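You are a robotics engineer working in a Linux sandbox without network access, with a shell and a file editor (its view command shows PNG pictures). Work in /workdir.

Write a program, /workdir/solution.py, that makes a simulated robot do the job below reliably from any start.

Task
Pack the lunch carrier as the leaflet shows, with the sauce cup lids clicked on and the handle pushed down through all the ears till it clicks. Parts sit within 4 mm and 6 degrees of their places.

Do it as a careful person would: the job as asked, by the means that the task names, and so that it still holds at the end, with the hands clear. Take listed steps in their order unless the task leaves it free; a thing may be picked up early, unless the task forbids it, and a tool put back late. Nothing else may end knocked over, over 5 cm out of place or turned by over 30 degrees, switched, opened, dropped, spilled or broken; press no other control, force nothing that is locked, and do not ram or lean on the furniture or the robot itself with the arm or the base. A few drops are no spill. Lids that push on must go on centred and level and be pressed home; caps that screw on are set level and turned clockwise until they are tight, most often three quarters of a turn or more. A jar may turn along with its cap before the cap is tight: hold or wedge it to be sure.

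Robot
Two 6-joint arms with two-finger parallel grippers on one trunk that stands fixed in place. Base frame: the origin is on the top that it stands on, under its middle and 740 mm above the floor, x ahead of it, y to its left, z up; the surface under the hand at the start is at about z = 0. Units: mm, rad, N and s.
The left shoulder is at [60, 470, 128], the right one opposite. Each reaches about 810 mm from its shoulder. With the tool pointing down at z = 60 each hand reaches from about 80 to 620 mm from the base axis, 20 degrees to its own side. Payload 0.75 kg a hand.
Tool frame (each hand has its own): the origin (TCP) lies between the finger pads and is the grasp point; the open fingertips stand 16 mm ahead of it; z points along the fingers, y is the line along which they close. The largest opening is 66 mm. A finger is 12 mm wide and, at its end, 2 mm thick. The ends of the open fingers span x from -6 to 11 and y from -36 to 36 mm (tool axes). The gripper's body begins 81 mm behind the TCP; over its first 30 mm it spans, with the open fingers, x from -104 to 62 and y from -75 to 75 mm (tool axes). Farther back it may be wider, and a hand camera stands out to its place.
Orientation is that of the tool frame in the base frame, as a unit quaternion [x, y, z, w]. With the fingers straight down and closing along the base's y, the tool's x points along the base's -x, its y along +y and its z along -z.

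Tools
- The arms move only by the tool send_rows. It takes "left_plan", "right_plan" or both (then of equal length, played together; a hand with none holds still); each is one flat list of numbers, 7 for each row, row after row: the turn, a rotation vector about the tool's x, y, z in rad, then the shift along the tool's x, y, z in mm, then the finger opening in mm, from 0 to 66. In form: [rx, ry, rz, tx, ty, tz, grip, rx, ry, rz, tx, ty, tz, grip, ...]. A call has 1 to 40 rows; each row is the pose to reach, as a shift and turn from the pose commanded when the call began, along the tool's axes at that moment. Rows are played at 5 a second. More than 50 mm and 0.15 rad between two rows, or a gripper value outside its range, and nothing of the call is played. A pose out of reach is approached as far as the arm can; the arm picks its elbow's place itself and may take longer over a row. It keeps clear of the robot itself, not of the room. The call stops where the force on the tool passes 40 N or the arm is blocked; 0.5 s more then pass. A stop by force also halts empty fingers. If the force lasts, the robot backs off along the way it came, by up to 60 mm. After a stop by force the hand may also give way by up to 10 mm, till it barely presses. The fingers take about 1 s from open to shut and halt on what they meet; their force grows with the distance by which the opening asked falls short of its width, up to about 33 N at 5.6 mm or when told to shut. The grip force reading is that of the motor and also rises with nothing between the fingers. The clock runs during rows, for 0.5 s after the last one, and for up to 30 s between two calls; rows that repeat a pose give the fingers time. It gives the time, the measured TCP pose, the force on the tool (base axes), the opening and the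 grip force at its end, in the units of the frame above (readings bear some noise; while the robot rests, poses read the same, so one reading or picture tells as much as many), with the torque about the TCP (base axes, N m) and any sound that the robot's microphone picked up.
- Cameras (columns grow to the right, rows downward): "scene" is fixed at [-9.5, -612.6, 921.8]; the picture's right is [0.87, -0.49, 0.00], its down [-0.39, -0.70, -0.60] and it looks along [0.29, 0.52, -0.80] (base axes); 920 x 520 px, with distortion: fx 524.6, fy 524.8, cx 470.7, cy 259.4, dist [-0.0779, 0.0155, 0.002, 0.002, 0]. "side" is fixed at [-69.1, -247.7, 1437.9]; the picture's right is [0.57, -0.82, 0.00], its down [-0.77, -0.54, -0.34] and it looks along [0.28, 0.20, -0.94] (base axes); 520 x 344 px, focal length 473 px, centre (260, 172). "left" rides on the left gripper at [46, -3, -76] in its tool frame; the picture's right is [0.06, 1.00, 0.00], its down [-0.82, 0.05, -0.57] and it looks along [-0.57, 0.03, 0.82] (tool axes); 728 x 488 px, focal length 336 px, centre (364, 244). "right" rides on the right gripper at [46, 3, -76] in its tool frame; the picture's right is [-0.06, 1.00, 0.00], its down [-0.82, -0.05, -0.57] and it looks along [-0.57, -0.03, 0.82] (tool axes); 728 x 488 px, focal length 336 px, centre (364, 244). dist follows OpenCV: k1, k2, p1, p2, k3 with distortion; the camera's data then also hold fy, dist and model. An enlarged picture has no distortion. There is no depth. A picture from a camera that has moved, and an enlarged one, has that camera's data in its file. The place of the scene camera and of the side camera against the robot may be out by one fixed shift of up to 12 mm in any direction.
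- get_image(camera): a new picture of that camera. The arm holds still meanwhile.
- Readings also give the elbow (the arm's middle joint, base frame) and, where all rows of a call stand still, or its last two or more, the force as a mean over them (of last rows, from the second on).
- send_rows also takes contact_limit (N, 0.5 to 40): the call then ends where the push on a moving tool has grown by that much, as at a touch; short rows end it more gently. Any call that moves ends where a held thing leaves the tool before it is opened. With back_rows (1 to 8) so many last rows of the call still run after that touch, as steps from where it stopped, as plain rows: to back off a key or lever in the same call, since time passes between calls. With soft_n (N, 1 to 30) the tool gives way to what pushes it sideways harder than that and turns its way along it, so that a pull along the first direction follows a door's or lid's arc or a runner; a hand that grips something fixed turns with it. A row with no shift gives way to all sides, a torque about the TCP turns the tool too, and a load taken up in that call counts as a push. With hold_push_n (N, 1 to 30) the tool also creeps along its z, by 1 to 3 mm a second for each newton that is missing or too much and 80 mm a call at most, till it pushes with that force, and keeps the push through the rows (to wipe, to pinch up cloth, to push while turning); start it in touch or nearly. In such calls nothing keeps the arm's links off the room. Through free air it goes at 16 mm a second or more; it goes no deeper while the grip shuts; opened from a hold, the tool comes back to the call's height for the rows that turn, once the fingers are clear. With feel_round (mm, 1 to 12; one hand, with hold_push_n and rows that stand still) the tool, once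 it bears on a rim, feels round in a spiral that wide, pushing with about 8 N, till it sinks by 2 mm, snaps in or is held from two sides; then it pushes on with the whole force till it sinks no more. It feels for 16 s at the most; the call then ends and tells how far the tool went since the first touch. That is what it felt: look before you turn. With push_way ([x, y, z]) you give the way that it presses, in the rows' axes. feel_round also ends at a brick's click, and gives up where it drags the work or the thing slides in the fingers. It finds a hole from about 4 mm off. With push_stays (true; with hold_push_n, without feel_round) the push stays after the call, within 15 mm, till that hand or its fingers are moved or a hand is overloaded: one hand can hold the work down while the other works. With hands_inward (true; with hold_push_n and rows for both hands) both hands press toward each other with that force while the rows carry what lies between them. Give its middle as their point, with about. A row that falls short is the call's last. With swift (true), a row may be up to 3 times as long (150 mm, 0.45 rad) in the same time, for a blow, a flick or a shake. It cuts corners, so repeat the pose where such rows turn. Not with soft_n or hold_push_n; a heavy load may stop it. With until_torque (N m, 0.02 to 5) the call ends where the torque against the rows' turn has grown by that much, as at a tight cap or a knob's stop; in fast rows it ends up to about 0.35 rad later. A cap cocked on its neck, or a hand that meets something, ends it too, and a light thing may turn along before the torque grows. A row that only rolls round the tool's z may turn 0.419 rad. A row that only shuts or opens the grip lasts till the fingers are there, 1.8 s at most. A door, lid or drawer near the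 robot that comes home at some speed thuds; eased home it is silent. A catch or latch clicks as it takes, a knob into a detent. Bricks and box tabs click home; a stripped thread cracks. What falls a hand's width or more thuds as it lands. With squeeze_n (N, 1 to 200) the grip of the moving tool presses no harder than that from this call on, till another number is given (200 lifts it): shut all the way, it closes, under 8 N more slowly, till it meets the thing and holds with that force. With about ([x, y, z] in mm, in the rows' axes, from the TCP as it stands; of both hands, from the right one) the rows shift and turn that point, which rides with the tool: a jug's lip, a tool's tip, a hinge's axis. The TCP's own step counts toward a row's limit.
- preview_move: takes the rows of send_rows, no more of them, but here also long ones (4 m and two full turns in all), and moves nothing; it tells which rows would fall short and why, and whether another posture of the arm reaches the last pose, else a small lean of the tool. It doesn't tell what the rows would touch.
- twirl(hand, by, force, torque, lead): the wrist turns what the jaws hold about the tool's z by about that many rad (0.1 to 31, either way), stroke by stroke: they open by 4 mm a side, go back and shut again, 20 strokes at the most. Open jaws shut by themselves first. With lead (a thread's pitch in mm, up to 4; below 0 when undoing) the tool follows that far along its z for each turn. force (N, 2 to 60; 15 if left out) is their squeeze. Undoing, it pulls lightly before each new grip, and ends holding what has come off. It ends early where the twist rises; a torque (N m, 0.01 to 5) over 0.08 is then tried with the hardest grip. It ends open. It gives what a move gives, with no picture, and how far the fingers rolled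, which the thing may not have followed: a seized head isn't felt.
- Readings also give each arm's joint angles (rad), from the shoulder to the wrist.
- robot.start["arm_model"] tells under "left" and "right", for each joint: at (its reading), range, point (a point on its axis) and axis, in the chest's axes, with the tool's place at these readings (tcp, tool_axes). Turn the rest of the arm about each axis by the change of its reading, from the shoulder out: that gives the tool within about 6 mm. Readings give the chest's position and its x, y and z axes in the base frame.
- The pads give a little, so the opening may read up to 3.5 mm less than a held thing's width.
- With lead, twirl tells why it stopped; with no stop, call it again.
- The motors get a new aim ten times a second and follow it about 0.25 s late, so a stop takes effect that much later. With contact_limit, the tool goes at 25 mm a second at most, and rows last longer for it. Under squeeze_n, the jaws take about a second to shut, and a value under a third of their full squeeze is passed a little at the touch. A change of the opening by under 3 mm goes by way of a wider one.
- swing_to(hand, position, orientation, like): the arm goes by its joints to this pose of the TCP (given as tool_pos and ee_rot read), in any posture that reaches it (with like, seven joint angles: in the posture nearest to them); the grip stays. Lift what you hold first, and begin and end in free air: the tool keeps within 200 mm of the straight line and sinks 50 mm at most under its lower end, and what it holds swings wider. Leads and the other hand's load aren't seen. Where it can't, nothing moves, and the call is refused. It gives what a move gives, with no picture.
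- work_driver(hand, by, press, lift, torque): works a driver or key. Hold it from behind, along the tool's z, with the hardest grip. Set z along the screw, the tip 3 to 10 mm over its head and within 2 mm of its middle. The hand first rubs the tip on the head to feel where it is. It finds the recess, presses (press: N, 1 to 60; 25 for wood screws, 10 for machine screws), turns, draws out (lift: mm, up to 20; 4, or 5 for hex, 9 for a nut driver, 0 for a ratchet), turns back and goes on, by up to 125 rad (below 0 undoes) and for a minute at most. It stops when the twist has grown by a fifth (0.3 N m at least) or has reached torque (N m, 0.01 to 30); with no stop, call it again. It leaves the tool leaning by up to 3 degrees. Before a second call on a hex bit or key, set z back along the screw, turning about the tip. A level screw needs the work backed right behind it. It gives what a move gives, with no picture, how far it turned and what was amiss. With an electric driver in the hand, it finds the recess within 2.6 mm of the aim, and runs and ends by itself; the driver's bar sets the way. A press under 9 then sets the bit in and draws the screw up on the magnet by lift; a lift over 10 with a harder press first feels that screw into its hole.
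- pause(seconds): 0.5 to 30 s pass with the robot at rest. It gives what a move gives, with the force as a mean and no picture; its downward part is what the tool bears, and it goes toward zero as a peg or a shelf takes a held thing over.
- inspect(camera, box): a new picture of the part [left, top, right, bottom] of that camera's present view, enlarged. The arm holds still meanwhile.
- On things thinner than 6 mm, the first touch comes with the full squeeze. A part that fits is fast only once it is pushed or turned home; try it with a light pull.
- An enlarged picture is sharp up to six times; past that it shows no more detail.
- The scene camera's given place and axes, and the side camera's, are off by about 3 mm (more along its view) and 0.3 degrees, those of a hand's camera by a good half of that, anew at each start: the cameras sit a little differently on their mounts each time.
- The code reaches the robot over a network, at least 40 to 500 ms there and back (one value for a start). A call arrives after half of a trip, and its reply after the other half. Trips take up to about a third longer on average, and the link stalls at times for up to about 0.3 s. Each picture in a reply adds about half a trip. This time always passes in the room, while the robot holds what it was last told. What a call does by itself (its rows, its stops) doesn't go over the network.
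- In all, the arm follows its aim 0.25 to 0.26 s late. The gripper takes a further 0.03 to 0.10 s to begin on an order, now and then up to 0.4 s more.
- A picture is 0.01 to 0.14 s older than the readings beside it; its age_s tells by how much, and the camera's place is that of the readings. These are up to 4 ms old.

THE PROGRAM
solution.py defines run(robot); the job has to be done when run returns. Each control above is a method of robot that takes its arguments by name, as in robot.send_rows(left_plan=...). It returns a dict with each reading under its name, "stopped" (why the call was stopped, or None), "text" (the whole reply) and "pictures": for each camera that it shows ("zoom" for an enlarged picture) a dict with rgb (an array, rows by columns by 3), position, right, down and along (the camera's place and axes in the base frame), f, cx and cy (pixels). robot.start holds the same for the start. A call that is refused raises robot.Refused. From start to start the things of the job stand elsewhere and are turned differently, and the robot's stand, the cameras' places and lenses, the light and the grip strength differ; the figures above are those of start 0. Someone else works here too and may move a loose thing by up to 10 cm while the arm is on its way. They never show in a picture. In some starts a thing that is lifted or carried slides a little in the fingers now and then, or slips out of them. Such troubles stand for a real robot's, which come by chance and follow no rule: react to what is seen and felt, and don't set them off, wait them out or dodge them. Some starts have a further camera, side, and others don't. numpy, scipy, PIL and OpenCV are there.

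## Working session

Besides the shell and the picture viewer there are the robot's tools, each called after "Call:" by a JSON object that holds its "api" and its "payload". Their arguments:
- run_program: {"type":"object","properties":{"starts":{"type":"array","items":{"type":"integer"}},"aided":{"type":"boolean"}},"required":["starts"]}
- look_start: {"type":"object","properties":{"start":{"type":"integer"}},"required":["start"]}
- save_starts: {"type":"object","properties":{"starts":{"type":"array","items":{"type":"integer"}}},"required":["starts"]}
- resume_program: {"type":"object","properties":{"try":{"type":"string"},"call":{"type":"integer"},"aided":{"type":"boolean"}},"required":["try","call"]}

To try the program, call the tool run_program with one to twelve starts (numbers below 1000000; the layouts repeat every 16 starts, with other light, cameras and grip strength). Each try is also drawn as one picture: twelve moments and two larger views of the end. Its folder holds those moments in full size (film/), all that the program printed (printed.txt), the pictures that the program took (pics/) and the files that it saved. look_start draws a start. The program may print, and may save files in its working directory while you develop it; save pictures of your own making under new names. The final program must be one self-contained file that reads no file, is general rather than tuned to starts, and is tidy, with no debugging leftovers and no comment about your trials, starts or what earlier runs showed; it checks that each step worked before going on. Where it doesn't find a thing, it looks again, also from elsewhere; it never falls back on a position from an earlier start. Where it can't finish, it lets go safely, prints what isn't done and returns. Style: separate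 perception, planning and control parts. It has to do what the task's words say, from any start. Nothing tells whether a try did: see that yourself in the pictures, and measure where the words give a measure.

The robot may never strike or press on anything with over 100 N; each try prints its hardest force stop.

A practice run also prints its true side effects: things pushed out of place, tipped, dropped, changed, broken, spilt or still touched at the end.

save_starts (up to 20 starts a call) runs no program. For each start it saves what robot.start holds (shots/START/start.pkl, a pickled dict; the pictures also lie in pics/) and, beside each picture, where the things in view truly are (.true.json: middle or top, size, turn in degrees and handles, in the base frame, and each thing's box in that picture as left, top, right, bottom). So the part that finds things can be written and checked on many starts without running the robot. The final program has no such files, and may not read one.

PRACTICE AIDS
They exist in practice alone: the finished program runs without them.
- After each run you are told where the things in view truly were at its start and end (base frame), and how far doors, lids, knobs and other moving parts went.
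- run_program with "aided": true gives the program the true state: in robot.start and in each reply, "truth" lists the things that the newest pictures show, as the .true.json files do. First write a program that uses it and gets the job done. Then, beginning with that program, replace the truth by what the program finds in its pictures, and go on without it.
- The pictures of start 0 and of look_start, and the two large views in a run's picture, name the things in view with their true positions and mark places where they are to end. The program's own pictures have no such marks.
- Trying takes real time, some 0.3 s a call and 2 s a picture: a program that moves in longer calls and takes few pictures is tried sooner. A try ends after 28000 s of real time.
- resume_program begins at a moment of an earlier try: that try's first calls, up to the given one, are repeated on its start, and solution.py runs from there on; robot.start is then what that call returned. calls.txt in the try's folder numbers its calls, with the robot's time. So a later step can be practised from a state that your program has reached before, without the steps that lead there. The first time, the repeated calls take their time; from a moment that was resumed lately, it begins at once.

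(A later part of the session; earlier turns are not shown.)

```bash
cd /workdir && cat src/50_control.py
```

```text
# ======================================================================================
# Control
# ======================================================================================

class Arm:
    """Moves one soft arm to true poses, allowing for its joints' sag and friction."""

    STIFFNESS = np.array([43.0, 265.0, 227.0, 78.0, 37.0, 10.0])
    FINEST = np.array([0.6, 0.8, 0.8, 1.2, 1.2, 2.5]) / 1000

    def __init__(self, robot, side):
        self.robot, self.side = robot, side
        start = robot.start
        self.chain = Chain(start["arm_model"][side], np.array(start["chest position"]))
        self.outward = np.sign(self.chain.shoulder[1])
        self.opening, self.load, self.heard = OPEN, 0.0, ""
        self.held = self.partner = self.view = None
        self.surprise = np.zeros((3, 6))
        self.take(start)
        self.model = Calibration(self.chain, self.chain.tool(self.q).inv @ View(start["pictures"][side]).pose)
        self.aim = self.q - self._lag(self.q, np.zeros(6, int))

    def take(self, reply):
        """Joins the pose and joint readings of a reply into one set of joint angles."""
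        q = np.array(reply[self.side + "_joint angles"])[Chain.JOINTS]
        read = Pose(reply[self.side + "_tool_pos"], Rotation.from_quat(reply[self.side + "_ee_rot"]).as_matrix())
        tool, J = self.chain.jacobian(q)
        gain = J.T / np.r_[[0.1] * 3, [0.001] * 3] ** 2
        self.q = q + np.linalg.solve(gain @ J + np.eye(6) / 0.0006 ** 2, gain @ tool.twist_to(read))
        self.width = reply[self.side + "_width"]

    @property
    def pose(self):
        return self.model.tool(self.q)

    @property
    def goal(self):
        """The pose at which the held part is in its place."""
        return self.held.place @ self.held.grip.inv

    @property
    def heard_click(self):
        return "snap" in self.heard or "click" in self.heard

    @property
    def heard_slip(self):
        return "left the tool" in self.heard

    def _give(self, q, newtons, point=(0, 0, 0)):
        """How far the joints give way under a downward force at a point of the tool."""
        tool, points, axes = self.chain.frames(q)
        return newtons * (axes * np.cross(UP, tool @ point - points)).sum(1) / 1000 / self.STIFFNESS

    def _lag(self, q, way):
        """Where the joints come to rest against their aim after moving this way (-1, 0 or 1 each)."""
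        friction = np.array([5.0, 4.5 + 1.3 * abs(self.chain.weight_torques(q)[1]), 7.5, 3.0, 4.0, 5.0]) / 1000
        sag = np.array([0, 1, 1, 0, 0, 0]) * (0.004 + friction)
        return sag - way * friction + self._give(q, self.load) + self.surprise[way, np.arange(6)]

    def aims_along(self, legs, pace=1.0):
        """Aims that lead smoothly along legs (lists of joint angles), and the way each joint goes last."""
        aims, last, lag, way = [], self.q, self.q - self.aim, np.zeros(6, int)
        for number, leg in enumerate(legs):
            path = np.array([last, *leg])
            tools = [self.chain.tool(q) for q in path]
            twists = [a.twist_to(b) for a, b in zip(tools, tools[1:])]
            run = np.cumsum([0] + [1e-6 + max(np.linalg.norm(t[:3]), 320 * np.linalg.norm(t[3:])) for t in twists])
            if run[-1] < 1 and (aims or number < len(legs) - 1):
                continue
            count = int(max(4 + np.sqrt(run[-1]) / pace, 2 + run[-1] / 26))
            moving = np.ptp(path, axis=0) > self.FINEST
            for share in np.sin(np.linspace(0, np.pi / 2, count + 1)[1:]) ** 2:
                q = np.where(moving, [np.interp(share * run[-1], run, angles) for angles in path.T], last)
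                way = np.where(moving, np.sign(q - last), way).astype(int)
                lag = lag + 0.4 * moving * (self._lag(q, way) - lag)
                aims.append(q - lag)
                last = q
        return aims, way

    def adapt(self, goal, way, before):
        """Learns from where a free move ended."""
        miss = (self.q - goal) * (way != 0)
        stuck = (way != 0) & ((self.q - before) * way < 0.3 * abs(goal - before))
        miss = np.clip(0.7 * miss - 0.001 * way * stuck, -0.006, 0.006)
        self.surprise += 0.4 * miss
        self.surprise[way, np.arange(6)] += 0.6 * miss
        self.surprise = np.clip(self.surprise, -0.025, 0.025)

    def rows(self, aims):
        origin = self.chain.tool(self.aim).inv
        steps = [origin @ self.chain.tool(aim) for aim in aims]
        return [float(v) for step in steps for v in (*rotvec(step.R), *step.p, self.opening)]

    def stopped_at(self, aims):
        """The aim that holds after a stop: the one on the way that lies nearest to the tool."""
        tool = self.chain.tool(self.q)
        on_the_way = np.vstack([np.linspace(a, b, 12) for a, b in zip([self.aim, *aims], aims)])
        return min(on_the_way, key=lambda aim: np.linalg.norm(self.chain.tool(aim).twist_to(tool) * (1, 1, 1, 50, 50, 50)))

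    def line(self, goal, start=None):
        """Joint angles along the straight way to a pose."""
        path = [self.q if start is None else start]
        start = self.model.tool(path[0])
        twist = start.twist_to(goal)
        count = 1 + int(max(np.linalg.norm(twist[:3]) / 15, np.linalg.norm(twist[3:]) / 0.12))
        for i in range(count):
            path.append(self.model.joints(start.moved(twist * (i + 1) / count), path[-1]))
            if path[-1] is None:
                raise Trouble(f"the {self.side} arm does not reach that far")
        return path[1:]

    def go(self, *goals, pace=1.0, free=True):
        """Moves in straight lines through poses; free tells that nothing is touched."""
        legs = [self.line(goals[0])]
        for goal in goals[1:]:
            legs.append(self.line(goal, legs[-1][-1]))
        follow({self: legs}, pace, free)

    def miss(self, goal, point=(0, 0, 0)):
        """How far a point of the tool is from where it would be at the goal."""
        return self.pose @ point - goal @ point

    def aside(self, goal):
        """How far the tool, or the foot of what it holds, is beside where it would be at the goal."""
        points = self.held.grip @ self.held.shape.feet() if self.held else np.zeros((1, 3))
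        return np.hypot(*self.miss(goal, points)[:, :2].T).max()

    def settle(self, goal, within=0.8, tries=6):
        """Comes down to a pose, again and again till it ends near enough."""
        for _ in range(tries):
            self.go(*([goal] if self.miss(goal)[2] > 5 else [goal.raised(9), goal]))
            if self.aside(goal) < within:
                return

    def sink_to(self, goal):
        """Goes straight down to the height of a pose, touching what is in the way."""
        self.go(self.pose.raised(-self.miss(goal)[2]), free=False)

    def lower(self, goal):
        """Sinks toward the height of a pose in short steps, till something is in the way."""
        height = self.miss(goal)[2]
        for left in np.linspace(height, 0, 2 + int(abs(height) / 10))[1:]:
            self.sink_to(goal.raised(left))
            if self.miss(goal)[2] > left + 4:
                return

    def press(self, newtons, point=(0, 0, 0)):
        """Presses down harder by so much with a point of the tool."""
        give = self._give(self.q, newtons, point)
        play({self: [self.aim + give * share for share in (*np.linspace(0, 1, 4 + int(abs(newtons) / 3))[1:], 1)]})

    def grip(self, opening, squeeze=200.0):
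        self.opening = min(opening, OPEN)
        play({self: [self.aim] * 2}, squeeze_n=squeeze)

    def withdraw(self, opening):
        """Opens the fingers that far and draws them back; they open fully in the next move."""
        self.load = 0.0
        self.grip(opening)
        self.go(self.pose.backed(45))
        self.opening = OPEN

    def look(self, table):
        """A picture of the hand's camera with its true pose, which also refines the calibration."""
        reply = self.robot.pause(seconds=0.5)
        self.take(reply)
        self.partner.take(reply)
        view = self._view(self.robot.get_image(camera=self.side)["pictures"][self.side])
        covariance = table.register(view, self.model.expect_camera(self.q)[1])
        if covariance is not None:
            self.model.learn(self.q, view.pose, covariance)
        view.pose = self.pose @ self.model.mount()
        if view.wood is None:
            view.wood = table.wood
        self.view = view
        return view

    def look_closely(self, points):
        """An enlarged picture of what lies at these points."""
        box = self.view.within(self.view.pose @ (self.pose @ self.model.mount()).inv).box_around(points)
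        return self._view(self.robot.inspect(camera=self.side, box=box)["pictures"]["zoom"])

    def _view(self, picture):
        view = View(picture)
        view.pose, view.wood = self.pose @ self.model.mount(), self.view and self.view.wood
        view.hide_fingers(self.pose, self.width)
        return view


def play(aims, **options):
    """Plays rows for one or both arms together; aims maps each arm to its list."""
    length = max(len(own) for own in aims.values())
    first = next(iter(aims))
    for start in range(0, length, 40):
        part = {arm: (own + own[-1:] * (length - len(own)))[start:start + 40] for arm, own in aims.items()}
        reply = first.robot.send_rows(**{arm.side + "_plan": arm.rows(own) for arm, own in part.items()}, **options)
        for arm in (first, first.partner):
            arm.take(reply)
        for arm, own in part.items():
            arm.aim = arm.q if "now the measured one" in reply["text"] else (
                arm.stopped_at(own) if reply["stopped"] else own[-1])
            arm.heard += reply["text"]
        if reply["stopped"]:
            raise Trouble(reply["stopped"])


def follow(legs, pace=1.0, free=True):
    """Leads one or both arms along their ways; legs maps each arm to its lists of joint angles."""
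    plans = {arm: (arm.q, *arm.aims_along(own, pace)) for arm, own in legs.items()}
    play({arm: aims for arm, (_, aims, _) in plans.items()})
    if free:
        for arm, (before, _, way) in plans.items():
            arm.adapt(legs[arm][-1][-1], way, before)
```

```bash
cd /workdir && cat src/60_job.py
```

```text
# ======================================================================================
# The job
# ======================================================================================

class Job:
    """Packs the carrier part by part, and repeats what did not work."""

    MOST_TROUBLES = 14

    def __init__(self, robot):
        self.robot = robot
        self.arms = left, right = Arm(robot, "left"), Arm(robot, "right")
        left.partner, right.partner = right, left
        self.scene = Scene()
        self.planner = Planner(self.scene, self.arms)
        self.whole_scene = View(robot.start["pictures"]["scene"])
        self.table = None
        self.troubles, self.troubled = 0, False

    def work(self):
        while self.scene.to_do() or self.troubled:
            self.advance()
        self.stand_clear()

    def advance(self):
        """Takes the next step."""
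        try:
            if self.troubled:
                self.recover()
                self.troubled = False
            elif self.scene.missing():
                self.survey()
            else:
                self.pack(self.scene.to_do()[0])
        except (Trouble, self.robot.Refused) as trouble:
            self.troubles, self.troubled = self.troubles + 1, True
            if self.troubles > self.MOST_TROUBLES:
                raise
            print(f"Trying again: {trouble}")

    def recover(self):
        """Frees the hands, and looks at the carrier if a hand was near it; the handle is kept for another try."""
        for arm in self.arms:
            self.check_hold(arm)
            if arm.held and self.scene.to_do() == [arm.held] and not self.scene.missing():
                continue
            self.free_hand(arm)
            if self.scene.top.packed and gap(arm.pose, self.scene.top.pose) < 130:
                self.look_over_work(arm)

    def stand_clear(self):
        for action in (self.check_hold, self.free_hand, self.stand_by):
            for arm in self.arms:
                try:
                    action(arm)
                except (Trouble, self.robot.Refused) as trouble:
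                    print(f"The {arm.side} hand may not be clear: {trouble}")

    # Looking

    def scene_view(self, points):
        view = View(self.robot.inspect(camera="scene", box=self.whole_scene.box_around(points))["pictures"]["zoom"])
        if self.table:
            view.pose, view.wood = self.table.camera, self.table.wood
        return view

    def survey(self):
        """Looks over the whole table, each time from other places."""
        views = [self.scene_view([(x, y + side, 0) for x in (30, 600) for side in (-150, 150)])
                 for y in (-420, -140, 140, 420)]
        if self.table is None:
            self.table = Table(views)
            self.whole_scene.pose = self.table.camera
        views += [arm.look(self.table) for arm in self.arms]
        for poses in self.planner.survey_poses():
            follow({arm: self.planner.route(arm, pose) for arm, pose in zip(self.arms, poses)}, pace=1.5)
            views += [arm.look(self.table) for arm in self.arms]
        self.scene.survey(views)
        if self.scene.missing() and self.scene.top.packed:
            self.look_over_work(self.arms[self.troubles % 2])
        if self.scene.missing():
            raise Trouble("not to be seen: " + ", ".join(part.name for part in self.scene.missing()))

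    def look_at_work(self, arm):
        """Pictures of the carrier from the working hand and from the other one.

        They tell how a held part sits in the hand, and are given with that part blanked out."""
        part, top = arm.held, self.scene.top
        around = self.scene.work_level @ np.vstack([Edge.circle(85, z, "", 12).points for z in (10, 65)])
        if part:
            around = np.vstack([around, arm.pose @ part.grip @ (1.15 * part.shape.hull())])
        views = [arm.look(self.table), arm.partner.look_closely(around)]
        views[1].hide_fingers(arm.pose, arm.width)
        if part:
            telling = views[1:] if part is self.scene.handle else views
            if not part.refit_grip([view.within(arm.pose) for view in part.sight(telling)]) and part.tries < 2:
                raise Trouble(f"the {part.name} is not to be seen in the hand")
            for view in views:
                view.hide(arm.pose @ part.grip @ part.shape.hull())
        return views

    def look_over_work(self, arm):
        """Checks the carrier with an empty hand."""
        self.stand_by(arm.partner)
        if self.scene.handle.packed:
            self.scene.check_handle(self.look_at_work(arm)[1:])
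        else:
            self.travel(arm, self.planner.over_work(arm))
            self.scene.check_carrier(self.look_at_work(arm))

    def measure_handle(self, arm):
        """Has the other hand look at the held handle and the carrier from three sides."""
        handle, views = arm.held, []
        around = np.vstack([arm.pose @ handle.grip @ (1.1 * handle.shape.hull()), self.scene.lid.pose @ self.scene.lid.shape.hull()])
        for pose in self.planner.side_lookouts(arm.partner):
            self.travel(arm.partner, pose)
            arm.partner.look(self.table)
            views.append(arm.partner.look_closely(np.vstack([around, around - 15 * UP])))
            views[-1].hide_fingers(arm.pose, arm.width)
        handle.find_legs([view.within(arm.pose) for view in views])
        self.scene.follow_carrier(views)

    # Moving

    def travel(self, arm, goal):
        follow({arm: self.planner.route(arm, goal)}, pace=0.9 if arm.held else 1.7)

    def stand_by(self, arm):
        """Takes the hand out of the way, to where it watches the work."""
        lookout = self.planner.lookout(arm)
        if self.table and np.linalg.norm(arm.miss(lookout, (-100, 0, 0))) > 30:
            self.travel(arm, lookout)
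            arm.look(self.table)

    def take_hold(self, part):
        """Closes the nearer hand on the part."""
        arm = part.arm = self.planner.arm_for(part)
        grasp = grasp_of(part)
        self.stand_by(arm.partner)
        depth = part.shape.height - (grasp.tool @ (0, 0, TIP))[2]
        for _ in range(4):
            self.planner.face(arm, part)
            before = part.pose
            self.travel(arm, self.planner.overlook(arm, part))
            views = [arm.look(self.table)]
            self.scene.find(part, views)
            if gap(before, part.pose) < 10 and abs(wrap(before.yaw - part.pose.yaw)) < 0.2:
                arm.go((part.pose @ grasp.tool).backed(depth + 25), pace=1.7)
                views.append(arm.look(self.table))
                if part.refit(views[1:], least=0.3) and part.refit(views, least=0.3):
                    break
        else:
            raise Trouble(f"the {part.name} does not stay where it is seen")
        goal, arm.opening = part.pose @ grasp.tool, grasp.opening
        arm.settle(goal.backed(depth + 5), 2.0)
        arm.go(goal)
        for _ in range(3):
            if 1.5 < abs(arm.miss(goal)[2]) < 6:
                arm.go(goal.backed(9), goal)
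        if arm.miss(goal)[2] >= 6:
            raise Trouble(f"the fingers do not get round the {part.name}")
        arm.grip(0.0, grasp.squeeze)
        if not grasp.fits(arm.width):
            raise Trouble(f"the fingers did not close on the {part.name}")
        seen, part.grip = arm.pose.inv @ part.pose, grasp.tool.inv
        part.grip.p[::2] = seen.p[::2]
        arm.held, arm.load, arm.heard = part, grasp.weight, ""

    def carry(self, arm, height):
        """Carries the held part over its place, turned as it suits the arm."""
        if arm.aside(arm.goal) < 25:
            arm.go(arm.pose.raised(height - arm.miss(arm.goal)[2]), arm.goal.raised(height))
        else:
            arm.go(arm.pose.raised(75 if arm.held is self.scene.handle else 55))
            self.planner.turn_seat(arm, height)
            self.travel(arm, arm.goal.raised(height))

    def bring(self, arm, height):
        """Carries the held part over its place, and makes sure that all is ready for it."""
        part = arm.held
        self.carry(arm, height)
        views = self.look_at_work(arm)
        if part.base:
            self.scene.follow_carrier(views)
            if part.base.cover is part and not part.clicked:
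                self.scene.find(part.base, views)
        else:
            self.scene.refresh([arm.partner.look(self.table), views[0]])
        if self.scene.to_do()[0] is not part or not part.base and not self.planner.is_free(part.place):
            raise Trouble(f"the place of the {part.name} is not ready")
        part.packed = True

    def home_in(self, arm, height, within):
        """Holds the part close over its place, till a fresh look agrees."""
        for slack in (0.4, 0.6, 1.0, 1.5):
            arm.settle(arm.goal.raised(height), within)
            self.look_at_work(arm)
            if arm.aside(arm.goal) < within + slack:
                return
        raise Trouble(f"the {arm.held.name} does not come over its place")

    def press_home(self, arm, most):
        """Presses the held part down, no harder than it takes to click; tells whether it did."""
        part, pressed = arm.held, 0
        while not arm.heard_click and pressed < most:
            arm.press(4, part.grip.p)
            pressed += 4
        if pressed:
            arm.press(-pressed, part.grip.p)
        part.clicked |= arm.heard_click
        return part.clicked

    def let_go(self, arm):
        part, pose = arm.held, arm.pose @ arm.held.grip
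        level = part.place if part.packed else part.pose
        part.pose, part.grip, arm.held = Pose.flat(np.r_[pose.p[:2], level.p[2]], pose.yaw), None, None
        arm.withdraw(arm.width + grasp_of(part).release)

    def check_hold(self, arm):
        """Notes what has become of the held part after a step was broken off."""
        part = arm.held
        if part:
            part.clicked |= part.shape.clicks and arm.heard_click
            if arm.heard_slip or not grasp_of(part).fits(arm.width):
                part.grip = arm.held = None
                part.pose = part.place if part.packed else None

    def free_hand(self, arm):
        """Sets down what the hand still holds, and takes the fingers out of the way."""
        part = arm.held
        if part:
            if not part.packed:
                self.travel(arm, (part.pose @ part.grip.inv).raised(65))
                arm.settle((part.pose @ part.grip.inv).raised(48), 1.5)
            arm.lower((part.place if part.packed else part.pose) @ part.grip.inv)
            self.let_go(arm)
        elif arm.opening < OPEN or self.planner.clearance(arm, arm.q, OPEN) < 10:
            arm.withdraw(max(arm.opening, arm.width + 6))

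    # The steps

    def pack(self, part):
        if part is self.scene.tins[0]:
            part.seat = self.planner.work_spot(part)
        if not part.grip:
            self.take_hold(part)
        part.tries += 1
        ways = {Cup: self.put_in, Roll: self.put_in, CupLid: self.click_on, Handle: self.push_in}
        ways.get(type(part.shapes[0]), self.stack)(part.arm)
        self.let_go(part.arm)
        self.look_over_work(part.arm)

    def stack(self, arm):
        part = arm.held
        self.bring(arm, 35 if part is self.scene.lid else 60)
        self.home_in(arm, 10, 1.0 if part.base else 4.0)
        arm.sink_to(arm.goal.raised(-3))

    def put_in(self, arm):
        """Sets a part into a tin, or lets it go just above the floor where the fingers have no room."""
        part = arm.held
        self.bring(arm, 65)
        arm.settle(arm.goal.raised(48), 2.0)
        tips = (part.tin.pose.inv @ arm.goal @ (0, 0, TIP))[2]
        height = 0.0 if part.shape.round else Tin.DIVIDER - 5 - tips
        self.home_in(arm, height + 9, 1.0)
        arm.sink_to(arm.goal.raised(height))

    def click_on(self, arm):
        """Presses a lid on its cup; then shifts both to the cup's place if they have strayed."""
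        lid = arm.held
        if lid.clicked:
            return self.put_in(arm)
        for force in (12, 16, 20, 24):
            self.bring(arm, 55)
            arm.settle(arm.goal.raised(26), 2.0)
            self.home_in(arm, 12, 0.8)
            arm.sink_to(arm.goal.raised(-1))
            if self.press_home(arm, force):
                break
        else:
            raise Trouble(f"the {lid.name} does not click")
        for _ in range(3):
            if arm.aside(arm.goal) > 1.6:
                arm.settle(arm.goal.raised(7), 0.9)
                arm.sink_to(arm.goal.raised(0.5))

    def push_in(self, arm):
        """Leads the handle's legs down through the ears, tin by tin, till they click."""
        handle = arm.held
        first, *others = [tin.pose.p[2] + Tin.EAR - handle.place.p[2] for tin in reversed(self.scene.tins)]
        if not handle.clicked:
            self.carry(arm, first + 28)
            self.measure_handle(arm)
            self.home_in(arm, first + 17, 0.9)
            if not self.passes(arm, first):
                arm.go(arm.pose.raised(25))
                raise Trouble(f"the {handle.name} does not go into the ears")
            handle.packed = True
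            for height in others:
                self.thread(arm, height)
            arm.go(arm.goal, free=False)
        if not self.press_home(arm, 28):
            raise Trouble(f"the {handle.name} does not click")

    def passes(self, arm, height):
        """Lowers the handle's tips; tells whether they pass the ears at this height above its place."""
        arm.sink_to(arm.goal.raised(height - 10))
        return arm.miss(arm.goal)[2] < height - 6

    def thread(self, arm, height):
        """Gets the handle's tips through a lower pair of ears, trying to both sides."""
        for attempt, shift in enumerate((0, 1, -1, 2, -2)):
            goal = arm.held.place @ Pose((shift, 0, height)) @ arm.held.grip.inv
            arm.go(*([goal.raised(24)] if attempt else []), goal.raised(13), free=False)
            if self.passes(arm, height):
                return
        raise Trouble("the handle does not go through the ears")


def run(robot):
    job = Job(robot)
    try:
        job.work()
    except Exception as trouble:
        job.stand_clear()
        print(f"Stopped: {trouble}. Not done: " + ", ".join(part.name for part in job.scene.to_do()) + ".")
    for part in job.scene.doubtful():
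        print(f"The {part.name} may not sit right.")
```

```bash
cd /workdir && cat src/35_scene.py src/40_plan.py
```

```text
def find_leaflet(views):
    """The middle of the leaflet's foot, with x pointing away from the robot, or None."""
    chart = Map(views, (480, 700, -550, 550), 0.0, 4.0)
    pale, (x, y), best = chart.tone("pale"), chart.offsets(210), (0.35, None)
    for turn in np.radians(np.arange(-24, 25, 3)):
        beyond = np.where(abs(y * np.cos(turn) - x * np.sin(turn)) < 205, x * np.cos(turn) + y * np.sin(turn), 99)
        score = chart.mean(pale, abs(beyond - 12) < 12, 0.8) - chart.mean(pale, abs(beyond + 12) < 12, 0.5)
        if score.max() > best[0]:
            best = score.max(), Pose.flat(chart.grid.reshape(-1, 3)[score.argmax()], turn)
    return best[1]


class Part:
    """A thing of the job: where it belongs, and where it stands or how it sits in a hand.

    It is packed from when it enters the carrier, even if it is still held."""

    def __init__(self, name, shape, base=None, seat=(0, 0, 0), turn=0.0, packed_shape=None, tin=None):
        self.name, self.shapes = name, (shape, packed_shape or shape)
        self.base, self.seat, self.tin = base, Pose.flat(seat, turn), tin
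        self.pose = self.grip = self.arm = self.cover = None
        self.packed = self.clicked = self.askew = False
        self.tries = 0

    @property
    def shape(self):
        return self.shapes[self.packed]

    @property
    def place(self):
        """Where it belongs; a lid that has clicked takes its cup along to the cup's place."""
        if self.base is None:
            return self.seat
        return (self.base.place if self.clicked and self.tin else self.base.pose) @ self.seat

    def sits(self, slack):
        """Whether it is in its place; a slack of 1 allows as much as the task does."""
        if self.cover and self.cover.clicked:
            return True
        if not self.packed or self.grip or self.askew or self.shape.clicks and not self.clicked:
            return False
        turn = 0.0 if self.shape.round else abs(wrap(self.pose.yaw - self.place.yaw, np.pi))
        return not self.base or gap(self.pose, self.place) < 4 * slack and np.degrees(turn) < (6 if self.tin else 3) * slack

    @property
    def done(self):
        given_up = self.tries >= 5 and self.packed and not self.grip and self.clicked == self.shape.clicks
        return given_up or self.sits(0.7 if self.tries < 3 else 0.9)

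    def sight(self, views):
        return [view.into(self.tin) for view in views] if self.packed and self.tin else views

    def refit(self, views, guess=None, least=0.45):
        """Refines the pose of the standing part; tells whether the pictures show it there."""
        spread = (4, 4, 1e-3, 1e-4, 1e-4, 1e-4 if self.shape.round else 0.06)
        guess = self.shape.rest(guess or self.pose, views)
        pose, share, covariance = fit_outline(self.shape, guess, self.sight(views), spread)
        if share < least or covariance[0, 0] + covariance[1, 1] > 1.5 ** 2:
            return False
        before = (self.pose or pose).yaw
        self.pose = Pose.flat(pose.p, before + (0 if self.shape.round else wrap(pose.yaw - before, np.pi)))
        return True

    def refit_grip(self, views):
        """Refines how the part sits in the hand, from pictures told in the tool's frame."""
        best, shape = (0.35, None), self.shapes[self.packed or isinstance(self.shape, Handle)]
        for doubt, reaches, cost in ((0.1, (1.5, 1.5), 0.0), (1, (5, 2.5, 1.5), 0.04), (3, (14, 8, 5, 2.5, 1.5), 0.12)):
            if best[0] < 0.9 - cost:
                grip, share, _ = fit_outline(shape, self.grip, views, np.multiply(doubt, shape.play_in_hand), reaches)
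                if share - cost > best[0]:
                    best = share - cost, grip
        self.grip = best[1] or self.grip
        return best[1] is not None

    def find_legs(self, views):
        """Finds how the whole handle sits in the hand, from pictures told in the tool's frame."""
        top, whole = self.shapes
        grip = fit_outline(top, self.grip, views, (4, 4, 4, 1e-3, 1e-3, 1e-3), (8, 4, 2))[0]
        grip, share, _ = fit_outline(whole, whole.swing(grip, views), views, (3, 3, 3, 0.03, 0.03, 0.03), (2.5, 1.5, 1))
        if share < 0.45:
            raise Trouble("the legs of the handle are not to be seen")
        self.grip = grip


class Scene:
    """All the parts, as the leaflet arranges them, and what else stands on the table."""

    def __init__(self):
        on_top = UP * Tin.PITCH
        teal = Part("teal tin", Tin("teal"), seat=(220, 0, 0))
        cream = Part("cream tin", Tin("pale"), teal, on_top)
        yellow = Part("yellow tin", Tin("yellow", divided=False), cream, on_top)
        cups = [Part("sauce cup", Cup(), teal, (0, y, Tin.FLOOR), np.pi / 2, PackedCup(), teal) for y in (28.3, -28.3)]
        for cup in cups:
            cup.cover = Part("sauce cup lid", CupLid(), cup, UP * CupLid.SEAT, tin=teal)
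        cup_lids = [cup.cover for cup in cups]
        rolls = [Part("spring roll", Roll(), cream, (0, y, Tin.FLOOR), 0.0, PackedRoll(), cream) for y in (24, -24)]
        self.lid = Part("tin lid", TinLid(), yellow, on_top)
        self.handle = Part("carrier handle", Handle(), yellow, UP * Handle.SEAT - 2 * on_top, 0.0, WholeHandle())
        self.tins = [teal, cream, yellow]
        self.in_order = [teal, *cups, *cup_lids, cream, *rolls, yellow, self.lid, self.handle]
        self.parts = [teal, yellow, cream, self.handle, self.lid, *cup_lids, *cups, *rolls]
        self.leaflet = self.holder = None

    @property
    def top(self):
        """The highest tin of the carrier."""
        return self.tins[max(sum(tin.packed and not tin.grip for tin in self.tins) - 1, 0)]

    @property
    def crown(self):
        """The carrier's highest tin, or its lid once that is on."""
        return self.lid if self.lid.packed and not self.lid.grip else self.top

    @property
    def work_level(self):
        return self.top.pose if self.top.packed and not self.top.grip else self.top.seat

    def to_do(self):
        return [part for part in self.in_order[self.in_order.index(self.crown):] if not part.done]

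    def doubtful(self):
        return [part for part in self.in_order if part.packed and not part.sits(1.0)]

    def missing(self):
        return [part for part in self.parts if part.pose is None]

    def columns(self, without=()):
        """Upright cylinders round all that stands on the table, as rows of x, y, top and radius."""
        bodies = [(part.pose, part.shape.columns()) for part in self.parts
                  if part.pose and not part.grip and part not in without]
        if self.holder:
            bodies.append((self.holder, np.array([[x, 0, 50, 42] for x in np.linspace(-60, 60, 5)])))
        return np.vstack([np.zeros((0, 4))] + [np.c_[pose @ rows[:, :3], rows[:, 3]] for pose, rows in bodies])

    def search(self, part, views, area=WORK_AREA):
        """Looks for the part in an area, leaving out the places of other parts."""
        shape, views = part.shape, part.sight(views)
        others = self.columns([other for other in self.parts if other is part or part.packed and other.name != part.name])
        for _, pose in candidates(shape, views, area, part.pose.p[2] if part.packed else shape.foot):
            if (np.hypot(*(others[:, :2] - pose.p[:2]).T) < others[:, 3] + 8).any() and part is not self.handle:
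                continue
            if part.pose is None and part in self.tins and shape.likeness(pose, views) < 0.12:
                continue
            pose = fit_outline(shape, pose, views, (5, 5, 0.1, 1e-4, 1e-4, 0.1), (8.0, 4.0))[0]
            if part.refit(views, shape.turn(pose, views)):
                return True
        return False

    def follow(self, part, views):
        """Finds the part again, at its place or as far off as somebody may have moved it."""
        (x, y), reach = part.pose.p[:2], 35 if part.packed and part.tin else 140
        return part.refit(views) or self.search(part, views, (x - reach, x + reach, y - reach, y + reach))

    def find(self, part, views):
        """Like follow, but a part that is not seen counts as missing."""
        if not self.follow(part, views):
            if not any(other.base is part and other.packed for other in self.parts) and not part.clicked:
                part.pose, part.packed = None, False
            raise Trouble(f"the {part.name} is not to be seen")

    def refresh(self, views):
        for part in self.parts:
            if part.pose and not part.packed and not part.grip:
                self.follow(part, views)

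    def survey(self, views):
        self.leaflet = self.leaflet or find_leaflet(views[4:])
        self.refresh(views)
        for part in self.missing():
            if self.search(part, views) and part is self.handle:
                self.holder = part.pose.raised(-part.pose.p[2])

    def follow_carrier(self, views):
        """Finds the carrier again; all that sits in it has moved along."""
        crown = self.crown
        before = crown.pose
        self.find(crown, views)
        for part in self.in_order:
            if part.packed and not part.grip and part is not crown and (part.tin is crown or not crown.askew):
                part.pose = crown.pose @ before.inv @ part.pose

    def check_carrier(self, views):
        """Goes over the carrier and all that lies open in it, where a missing part may lie too."""
        for part in self.missing():
            if self.crown in (part.base, part.tin):
                part.pose, part.packed = part.place, True
                if not self.follow(part, views) or gap(part.pose, part.place) > 35:
                    part.pose, part.packed = None, False
        crown = self.crown
        pose = fit_outline(crown.shape, crown.pose, views, (3, 3, 3, 0.05, 0.05, 0.05), (8, 5, 2.5, 1.5))[0]
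        crown.askew = bool(crown.base) and pose.tilt > 0.03 and pose.p[2] > crown.pose.p[2] + 0.7
        self.follow_carrier(views)
        for part in self.in_order:
            if part.packed and part.tin is crown and not (part.cover and part.cover.packed) and not crown.askew:
                self.find(part, views)
                if part.clicked:
                    part.base.pose = part.pose @ part.seat.inv

    def check_handle(self, views):
        """Notes whether the handle stands at its full depth."""
        handle = self.handle
        pose, share, _ = fit_outline(handle.shape, handle.place, views, (2, 2, 3, 0.02, 0.02, 0.02))
        handle.pose, handle.askew = handle.place, share < 0.3 or pose.p[2] > handle.place.p[2] + 4

# ======================================================================================
# Planning
# ======================================================================================

class Grasp:
    """How a kind of part is held: the tool's pose in the part's frame, and the fingers' figures."""

    PAD_MIDDLE = 2.5

    def __init__(self, tips, width, opening, weight, release=7.0, squeeze=200.0, lean=0.0):
        self.tool = pointing(tips, 0.0, lean, np.pi / 2) @ Pose((-self.PAD_MIDDLE, 0, -TIP))
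        self.width, self.opening, self.weight = width, opening, weight
        self.release, self.squeeze = release, squeeze

    def fits(self, width):
        """Whether fingers that halt at this width hold the part."""
        return max(self.width - 6, 0.5) < width < self.width + 3


def grasp_of(part):
    shape, cramped = part.shapes[0], part.packed
    if isinstance(shape, Tin) and shape.divided:
        return Grasp((0, 0, 26), 2, 10, 2.0, 8) if cramped else Grasp((0, 0, 22), 2, 20, 2.0, 14)
    if isinstance(shape, Tin):
        return Grasp((0, Tin.RIM, 33), 3, 18, 2.5, 12)
    if isinstance(shape, Cup):
        return Grasp((0, 0, 22), 43, 52 if cramped else 62, 0.4, squeeze=7)
    if isinstance(shape, CupLid):
        return Grasp((0, 0, 4.5), 50, 58 if cramped else 66, 0.1)
    if isinstance(shape, Roll):
        return Grasp((0, 0, 16.5), 30, 34, 0.3, 4, 7) if cramped else Grasp((0, 0, 12.5), 30, 50, 0.3, 4, 12)
    if isinstance(shape, TinLid):
        return Grasp((0, 0, 19), 24, 50, 1.0, 20)
    lean = 0.6 * part.arm.outward
    return Grasp((0, 13 * np.sin(lean), shape.level - 13 * np.cos(lean)), 18, 50, 1.2, 25, lean=lean)


class Planner:
    """Chooses grasps, places and ways that keep the arms clear of everything."""

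    BODY = np.array([(x, y, z) for x in np.linspace(-104, 70, 7) for y in np.linspace(-75, 75, 6) for z in (-78, -140)])
    ENOUGH = 25.0
    # Poses of the left hand, mirrored for the right: place, heading of the camera, lean and its heading.
    SURVEY = [((300, 330, 280), 90, 0, 0), ((340, 300, 290), 0, 12, 0), ((130, 240, 290), 0, 12, 90),
              ((280, 165, 290), -90, 0, 0), ((380, 150, 290), -165, 22, -45)]
    SURVEY_SHIFTS = [(0, 0, 0), (30, 60, -35), (-25, 110, -20)]

    def __init__(self, scene, arms):
        self.scene, self.arms, self.surveys = scene, arms, 0
        feet = [(*arm.chain.shoulder[:2], top, radius) for arm in arms for top, radius in ((18, 115), (150, 72))]
        self.fixed = np.array([(0, 0, 2000, 28), (0, 0, 90, 55), *feet], float)

    def room(self, points, without=()):
        """How far each point is from the nearest obstacle."""
        columns = np.vstack([self.fixed, self.scene.columns(without)])
        beside = np.linalg.norm(points[:, None, :2] - columns[:, :2], axis=-1) - columns[:, 3]
        room = np.maximum(beside, points[:, 2:] - columns[:, 2]).min(1)
        if self.scene.leaflet:
            x, y, z = (self.scene.leaflet.inv @ points).T
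            room = np.minimum(room, np.max([abs(y) - 240, z - 270, 0.45 * z - 0.89 * x], 0))
        return room

    def clearance(self, arm, q, opening, without=()):
        """The least room round the hand, the forearm and what the hand holds."""
        tool, (elbow, wrist) = arm.model.tool(q), arm.chain.frames(q)[1][[2, 4]]
        points = [self.BODY, *finger_points(opening)] + ([arm.held.grip @ arm.held.shape.hull()] if arm.held else [])
        return min(self.room(tool @ np.vstack(points), without).min(),
                   self.room(np.linspace(wrist, elbow, 8)[:5], without).min() - 40)

    def best(self, arm, poses, opening, without=()):
        """The index of the pose that the arm takes most safely."""
        def merit(pose):
            q = arm.model.joints(pose)
            if q is None:
                return -np.inf
            return (min(self.clearance(arm, q, opening, without), 35) - 2 * abs(q[5])
                    - 100 * max(0.3 - arm.chain.margin(q), 0) - 50 * (arm.model.joints(pose.raised(75)) is None))

        merits = [merit(pose) for pose in poses]
        if max(merits) == -np.inf:
            raise Trouble(f"the {arm.side} arm does not reach that far")
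        return int(np.argmax(merits))

    def face(self, arm, part):
        """Turns the part's frame, as far as its symmetry allows, to where it is best gripped."""
        if part.packed:
            return
        grasp = grasp_of(part)
        frames = [part.pose.turned(a) for a in np.radians(np.arange(0, 360, 15 if part.shape.round else 180))]
        part.pose = frames[self.best(arm, [frame @ grasp.tool for frame in frames], grasp.opening, [part])]

    def turn_seat(self, arm, height):
        """Turns the held part's place, as far as its symmetry allows, to where the arm reaches it best."""
        part = arm.held
        turns = np.radians(np.arange(0, 360, 30 if part is self.scene.lid else 180))
        poses = [part.place.turned(turn).raised(height) @ part.grip.inv for turn in turns]
        part.seat = part.seat.turned(turns[self.best(arm, poses, arm.width)])

    def arm_for(self, part):
        if part.packed:
            return part.arm
        return min(self.arms, key=lambda arm: np.hypot(*(part.pose.p - arm.chain.shoulder)[:2]))

    def survey_poses(self):
        """Poses for both hands from which they see the table, other ones at each call."""
        shift = self.SURVEY_SHIFTS[self.surveys % len(self.SURVEY_SHIFTS)]
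        self.surveys += 1
        return [[pointing(np.add(place, shift) * (1, arm.outward, 1), *np.radians(angles) * (arm.outward, 1, arm.outward))
                 for arm in self.arms] for place, *angles in self.SURVEY]

    def over_work(self, arm):
        """A pose from which the hand's camera sees into the carrier."""
        over = pointing(self.scene.work_level.p, arm.pose.yaw + np.pi) @ Pose((20, 0, 0))
        return next((pose for pose in map(over.raised, range(190, 90, -15)) if arm.model.joints(pose) is not None), arm.pose)

    def overlook(self, arm, part):
        """A pose above the grasp from which the hand's camera sees the whole part."""
        grasp = part.pose @ grasp_of(part).tool
        over = Pose(np.r_[part.pose.p[:2], grasp.p[2]], grasp.R) @ Pose((0.35 * part.shape.radius, 0, 0))
        poses = [over.raised(height) for height in np.arange(45 + 2 * part.shape.radius, 40, -15.0)]
        return next((pose for pose in poses if arm.model.joints(pose) is not None), grasp.raised(50))

    def lookout(self, arm):
        """A pose out of the other arm's way from which the hand's camera sees the work."""
        place = self.scene.work_level.p * (1, 1, 0.8) + (10, 345 * arm.outward, 255)
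        return pointing(place, -arm.outward * np.pi / 2, 0.26)

    def side_lookouts(self, arm):
        """Poses from which the hand's camera sees the handle over the carrier; the last faces its broad side."""
        carrier, poses = self.scene.tins[0].pose, {}
        for turn in np.arange(-0.45, 1.0, 0.1):
            side = carrier.yaw + np.pi / 2 * np.sign(arm.outward * np.cos(carrier.yaw)) + arm.outward * turn
            pose = pointing(carrier.p + 320 * heading(side) + 320 * UP, side + np.pi, 0.5)
            q = arm.model.joints(pose.raised(15))
            if q is not None and self.clearance(arm, q, OPEN) > self.ENOUGH and turn < min(poses, default=1) + 1.2:
                poses[turn] = pose
        if not poses:
            raise Trouble(f"the {arm.side} hand finds no view of the handle")
        return [poses[turn] for turn in (max(poses), min(poses), min(poses, key=lambda turn: abs(turn - 0.17)))]

    def is_free(self, spot):
        return self.room(spot.p[None] - 99 * UP)[0] > Tin.radius + 10

    def work_spot(self, tin):
        """A free place for the carrier that both arms reach well, turned for the arm that sets the handle."""
        places = level_grid((150, 340, -110, 90), 0, 5.0).reshape(-1, 3)
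        setter = self.arm_for(self.scene.handle)
        cost = 4 * np.maximum(Tin.radius + 45 - self.room(places + 5 * UP - 99 * UP, [tin]), 0)
        cost += 0.1 * np.linalg.norm(places - tin.pose.p, axis=1) + 2 * np.maximum(200 - np.linalg.norm(places, axis=1), 0)
        for arm in self.arms:
            far = np.linalg.norm((places - arm.chain.shoulder)[:, :2], axis=1)
            cost += 0.05 * np.maximum(far - 480, 0) ** 2
        place = places[cost.argmin()]
        return Pose.flat(place, np.arctan2(*(place - setter.chain.shoulder)[1::-1]) - np.pi / 2)

    def route(self, arm, goal):
        """Legs of joint angles that lead to the goal: up and in, across, then out and down."""
        end = arm.model.joints(goal)
        if end is None:
            raise Trouble(f"the {arm.side} arm does not reach that far")
        start, opening = arm.pose, max(arm.width, arm.opening)
        enough = min([self.ENOUGH] + [self.clearance(arm, q, opening) - 3 for q in (arm.q, end)])

        def drawn_in(pose, height, reach):
            out = (pose.p - arm.chain.shoulder) * (1, 1, 0)
            return Pose(pose.p - unit(out) * max(np.linalg.norm(out) - reach, 0), pose.R).raised(max(height - pose.p[2], 0))

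        def length(stops):
            return np.linalg.norm(np.diff([pose.p for pose in (start, *stops, goal)], axis=0), axis=1).sum()

        lowest, best = min(start.p[2], goal.p[2]), (-np.inf, None)
        ways = [(drawn_in(start, height, reach), drawn_in(goal, height, reach))
                for height in np.arange(lowest, max(lowest, 380) + 1, 35) for reach in (999, 430, 340, 250)]
        for first, second in sorted(ways, key=length):
            if arm.model.joints(first) is None or arm.model.joints(second) is None:
                continue
            up, down = arm.line(first), arm.line(second, end)[::-1] + [end]
            across = list(np.linspace(up[-1], down[0], 3 + int(abs((down[0] - up[-1]) * (20, 20, 15, 8, 8, 5)).max())))
            room = min(self.clearance(arm, q, opening) for q in up + across + down)
            if room > best[0]:
                best = room, [up, across, down]
            if room >= enough:
                break
        if best[0] < min(enough, 5):
            raise Trouble(f"the {arm.side} arm finds no clear way")
        return best[1]
```

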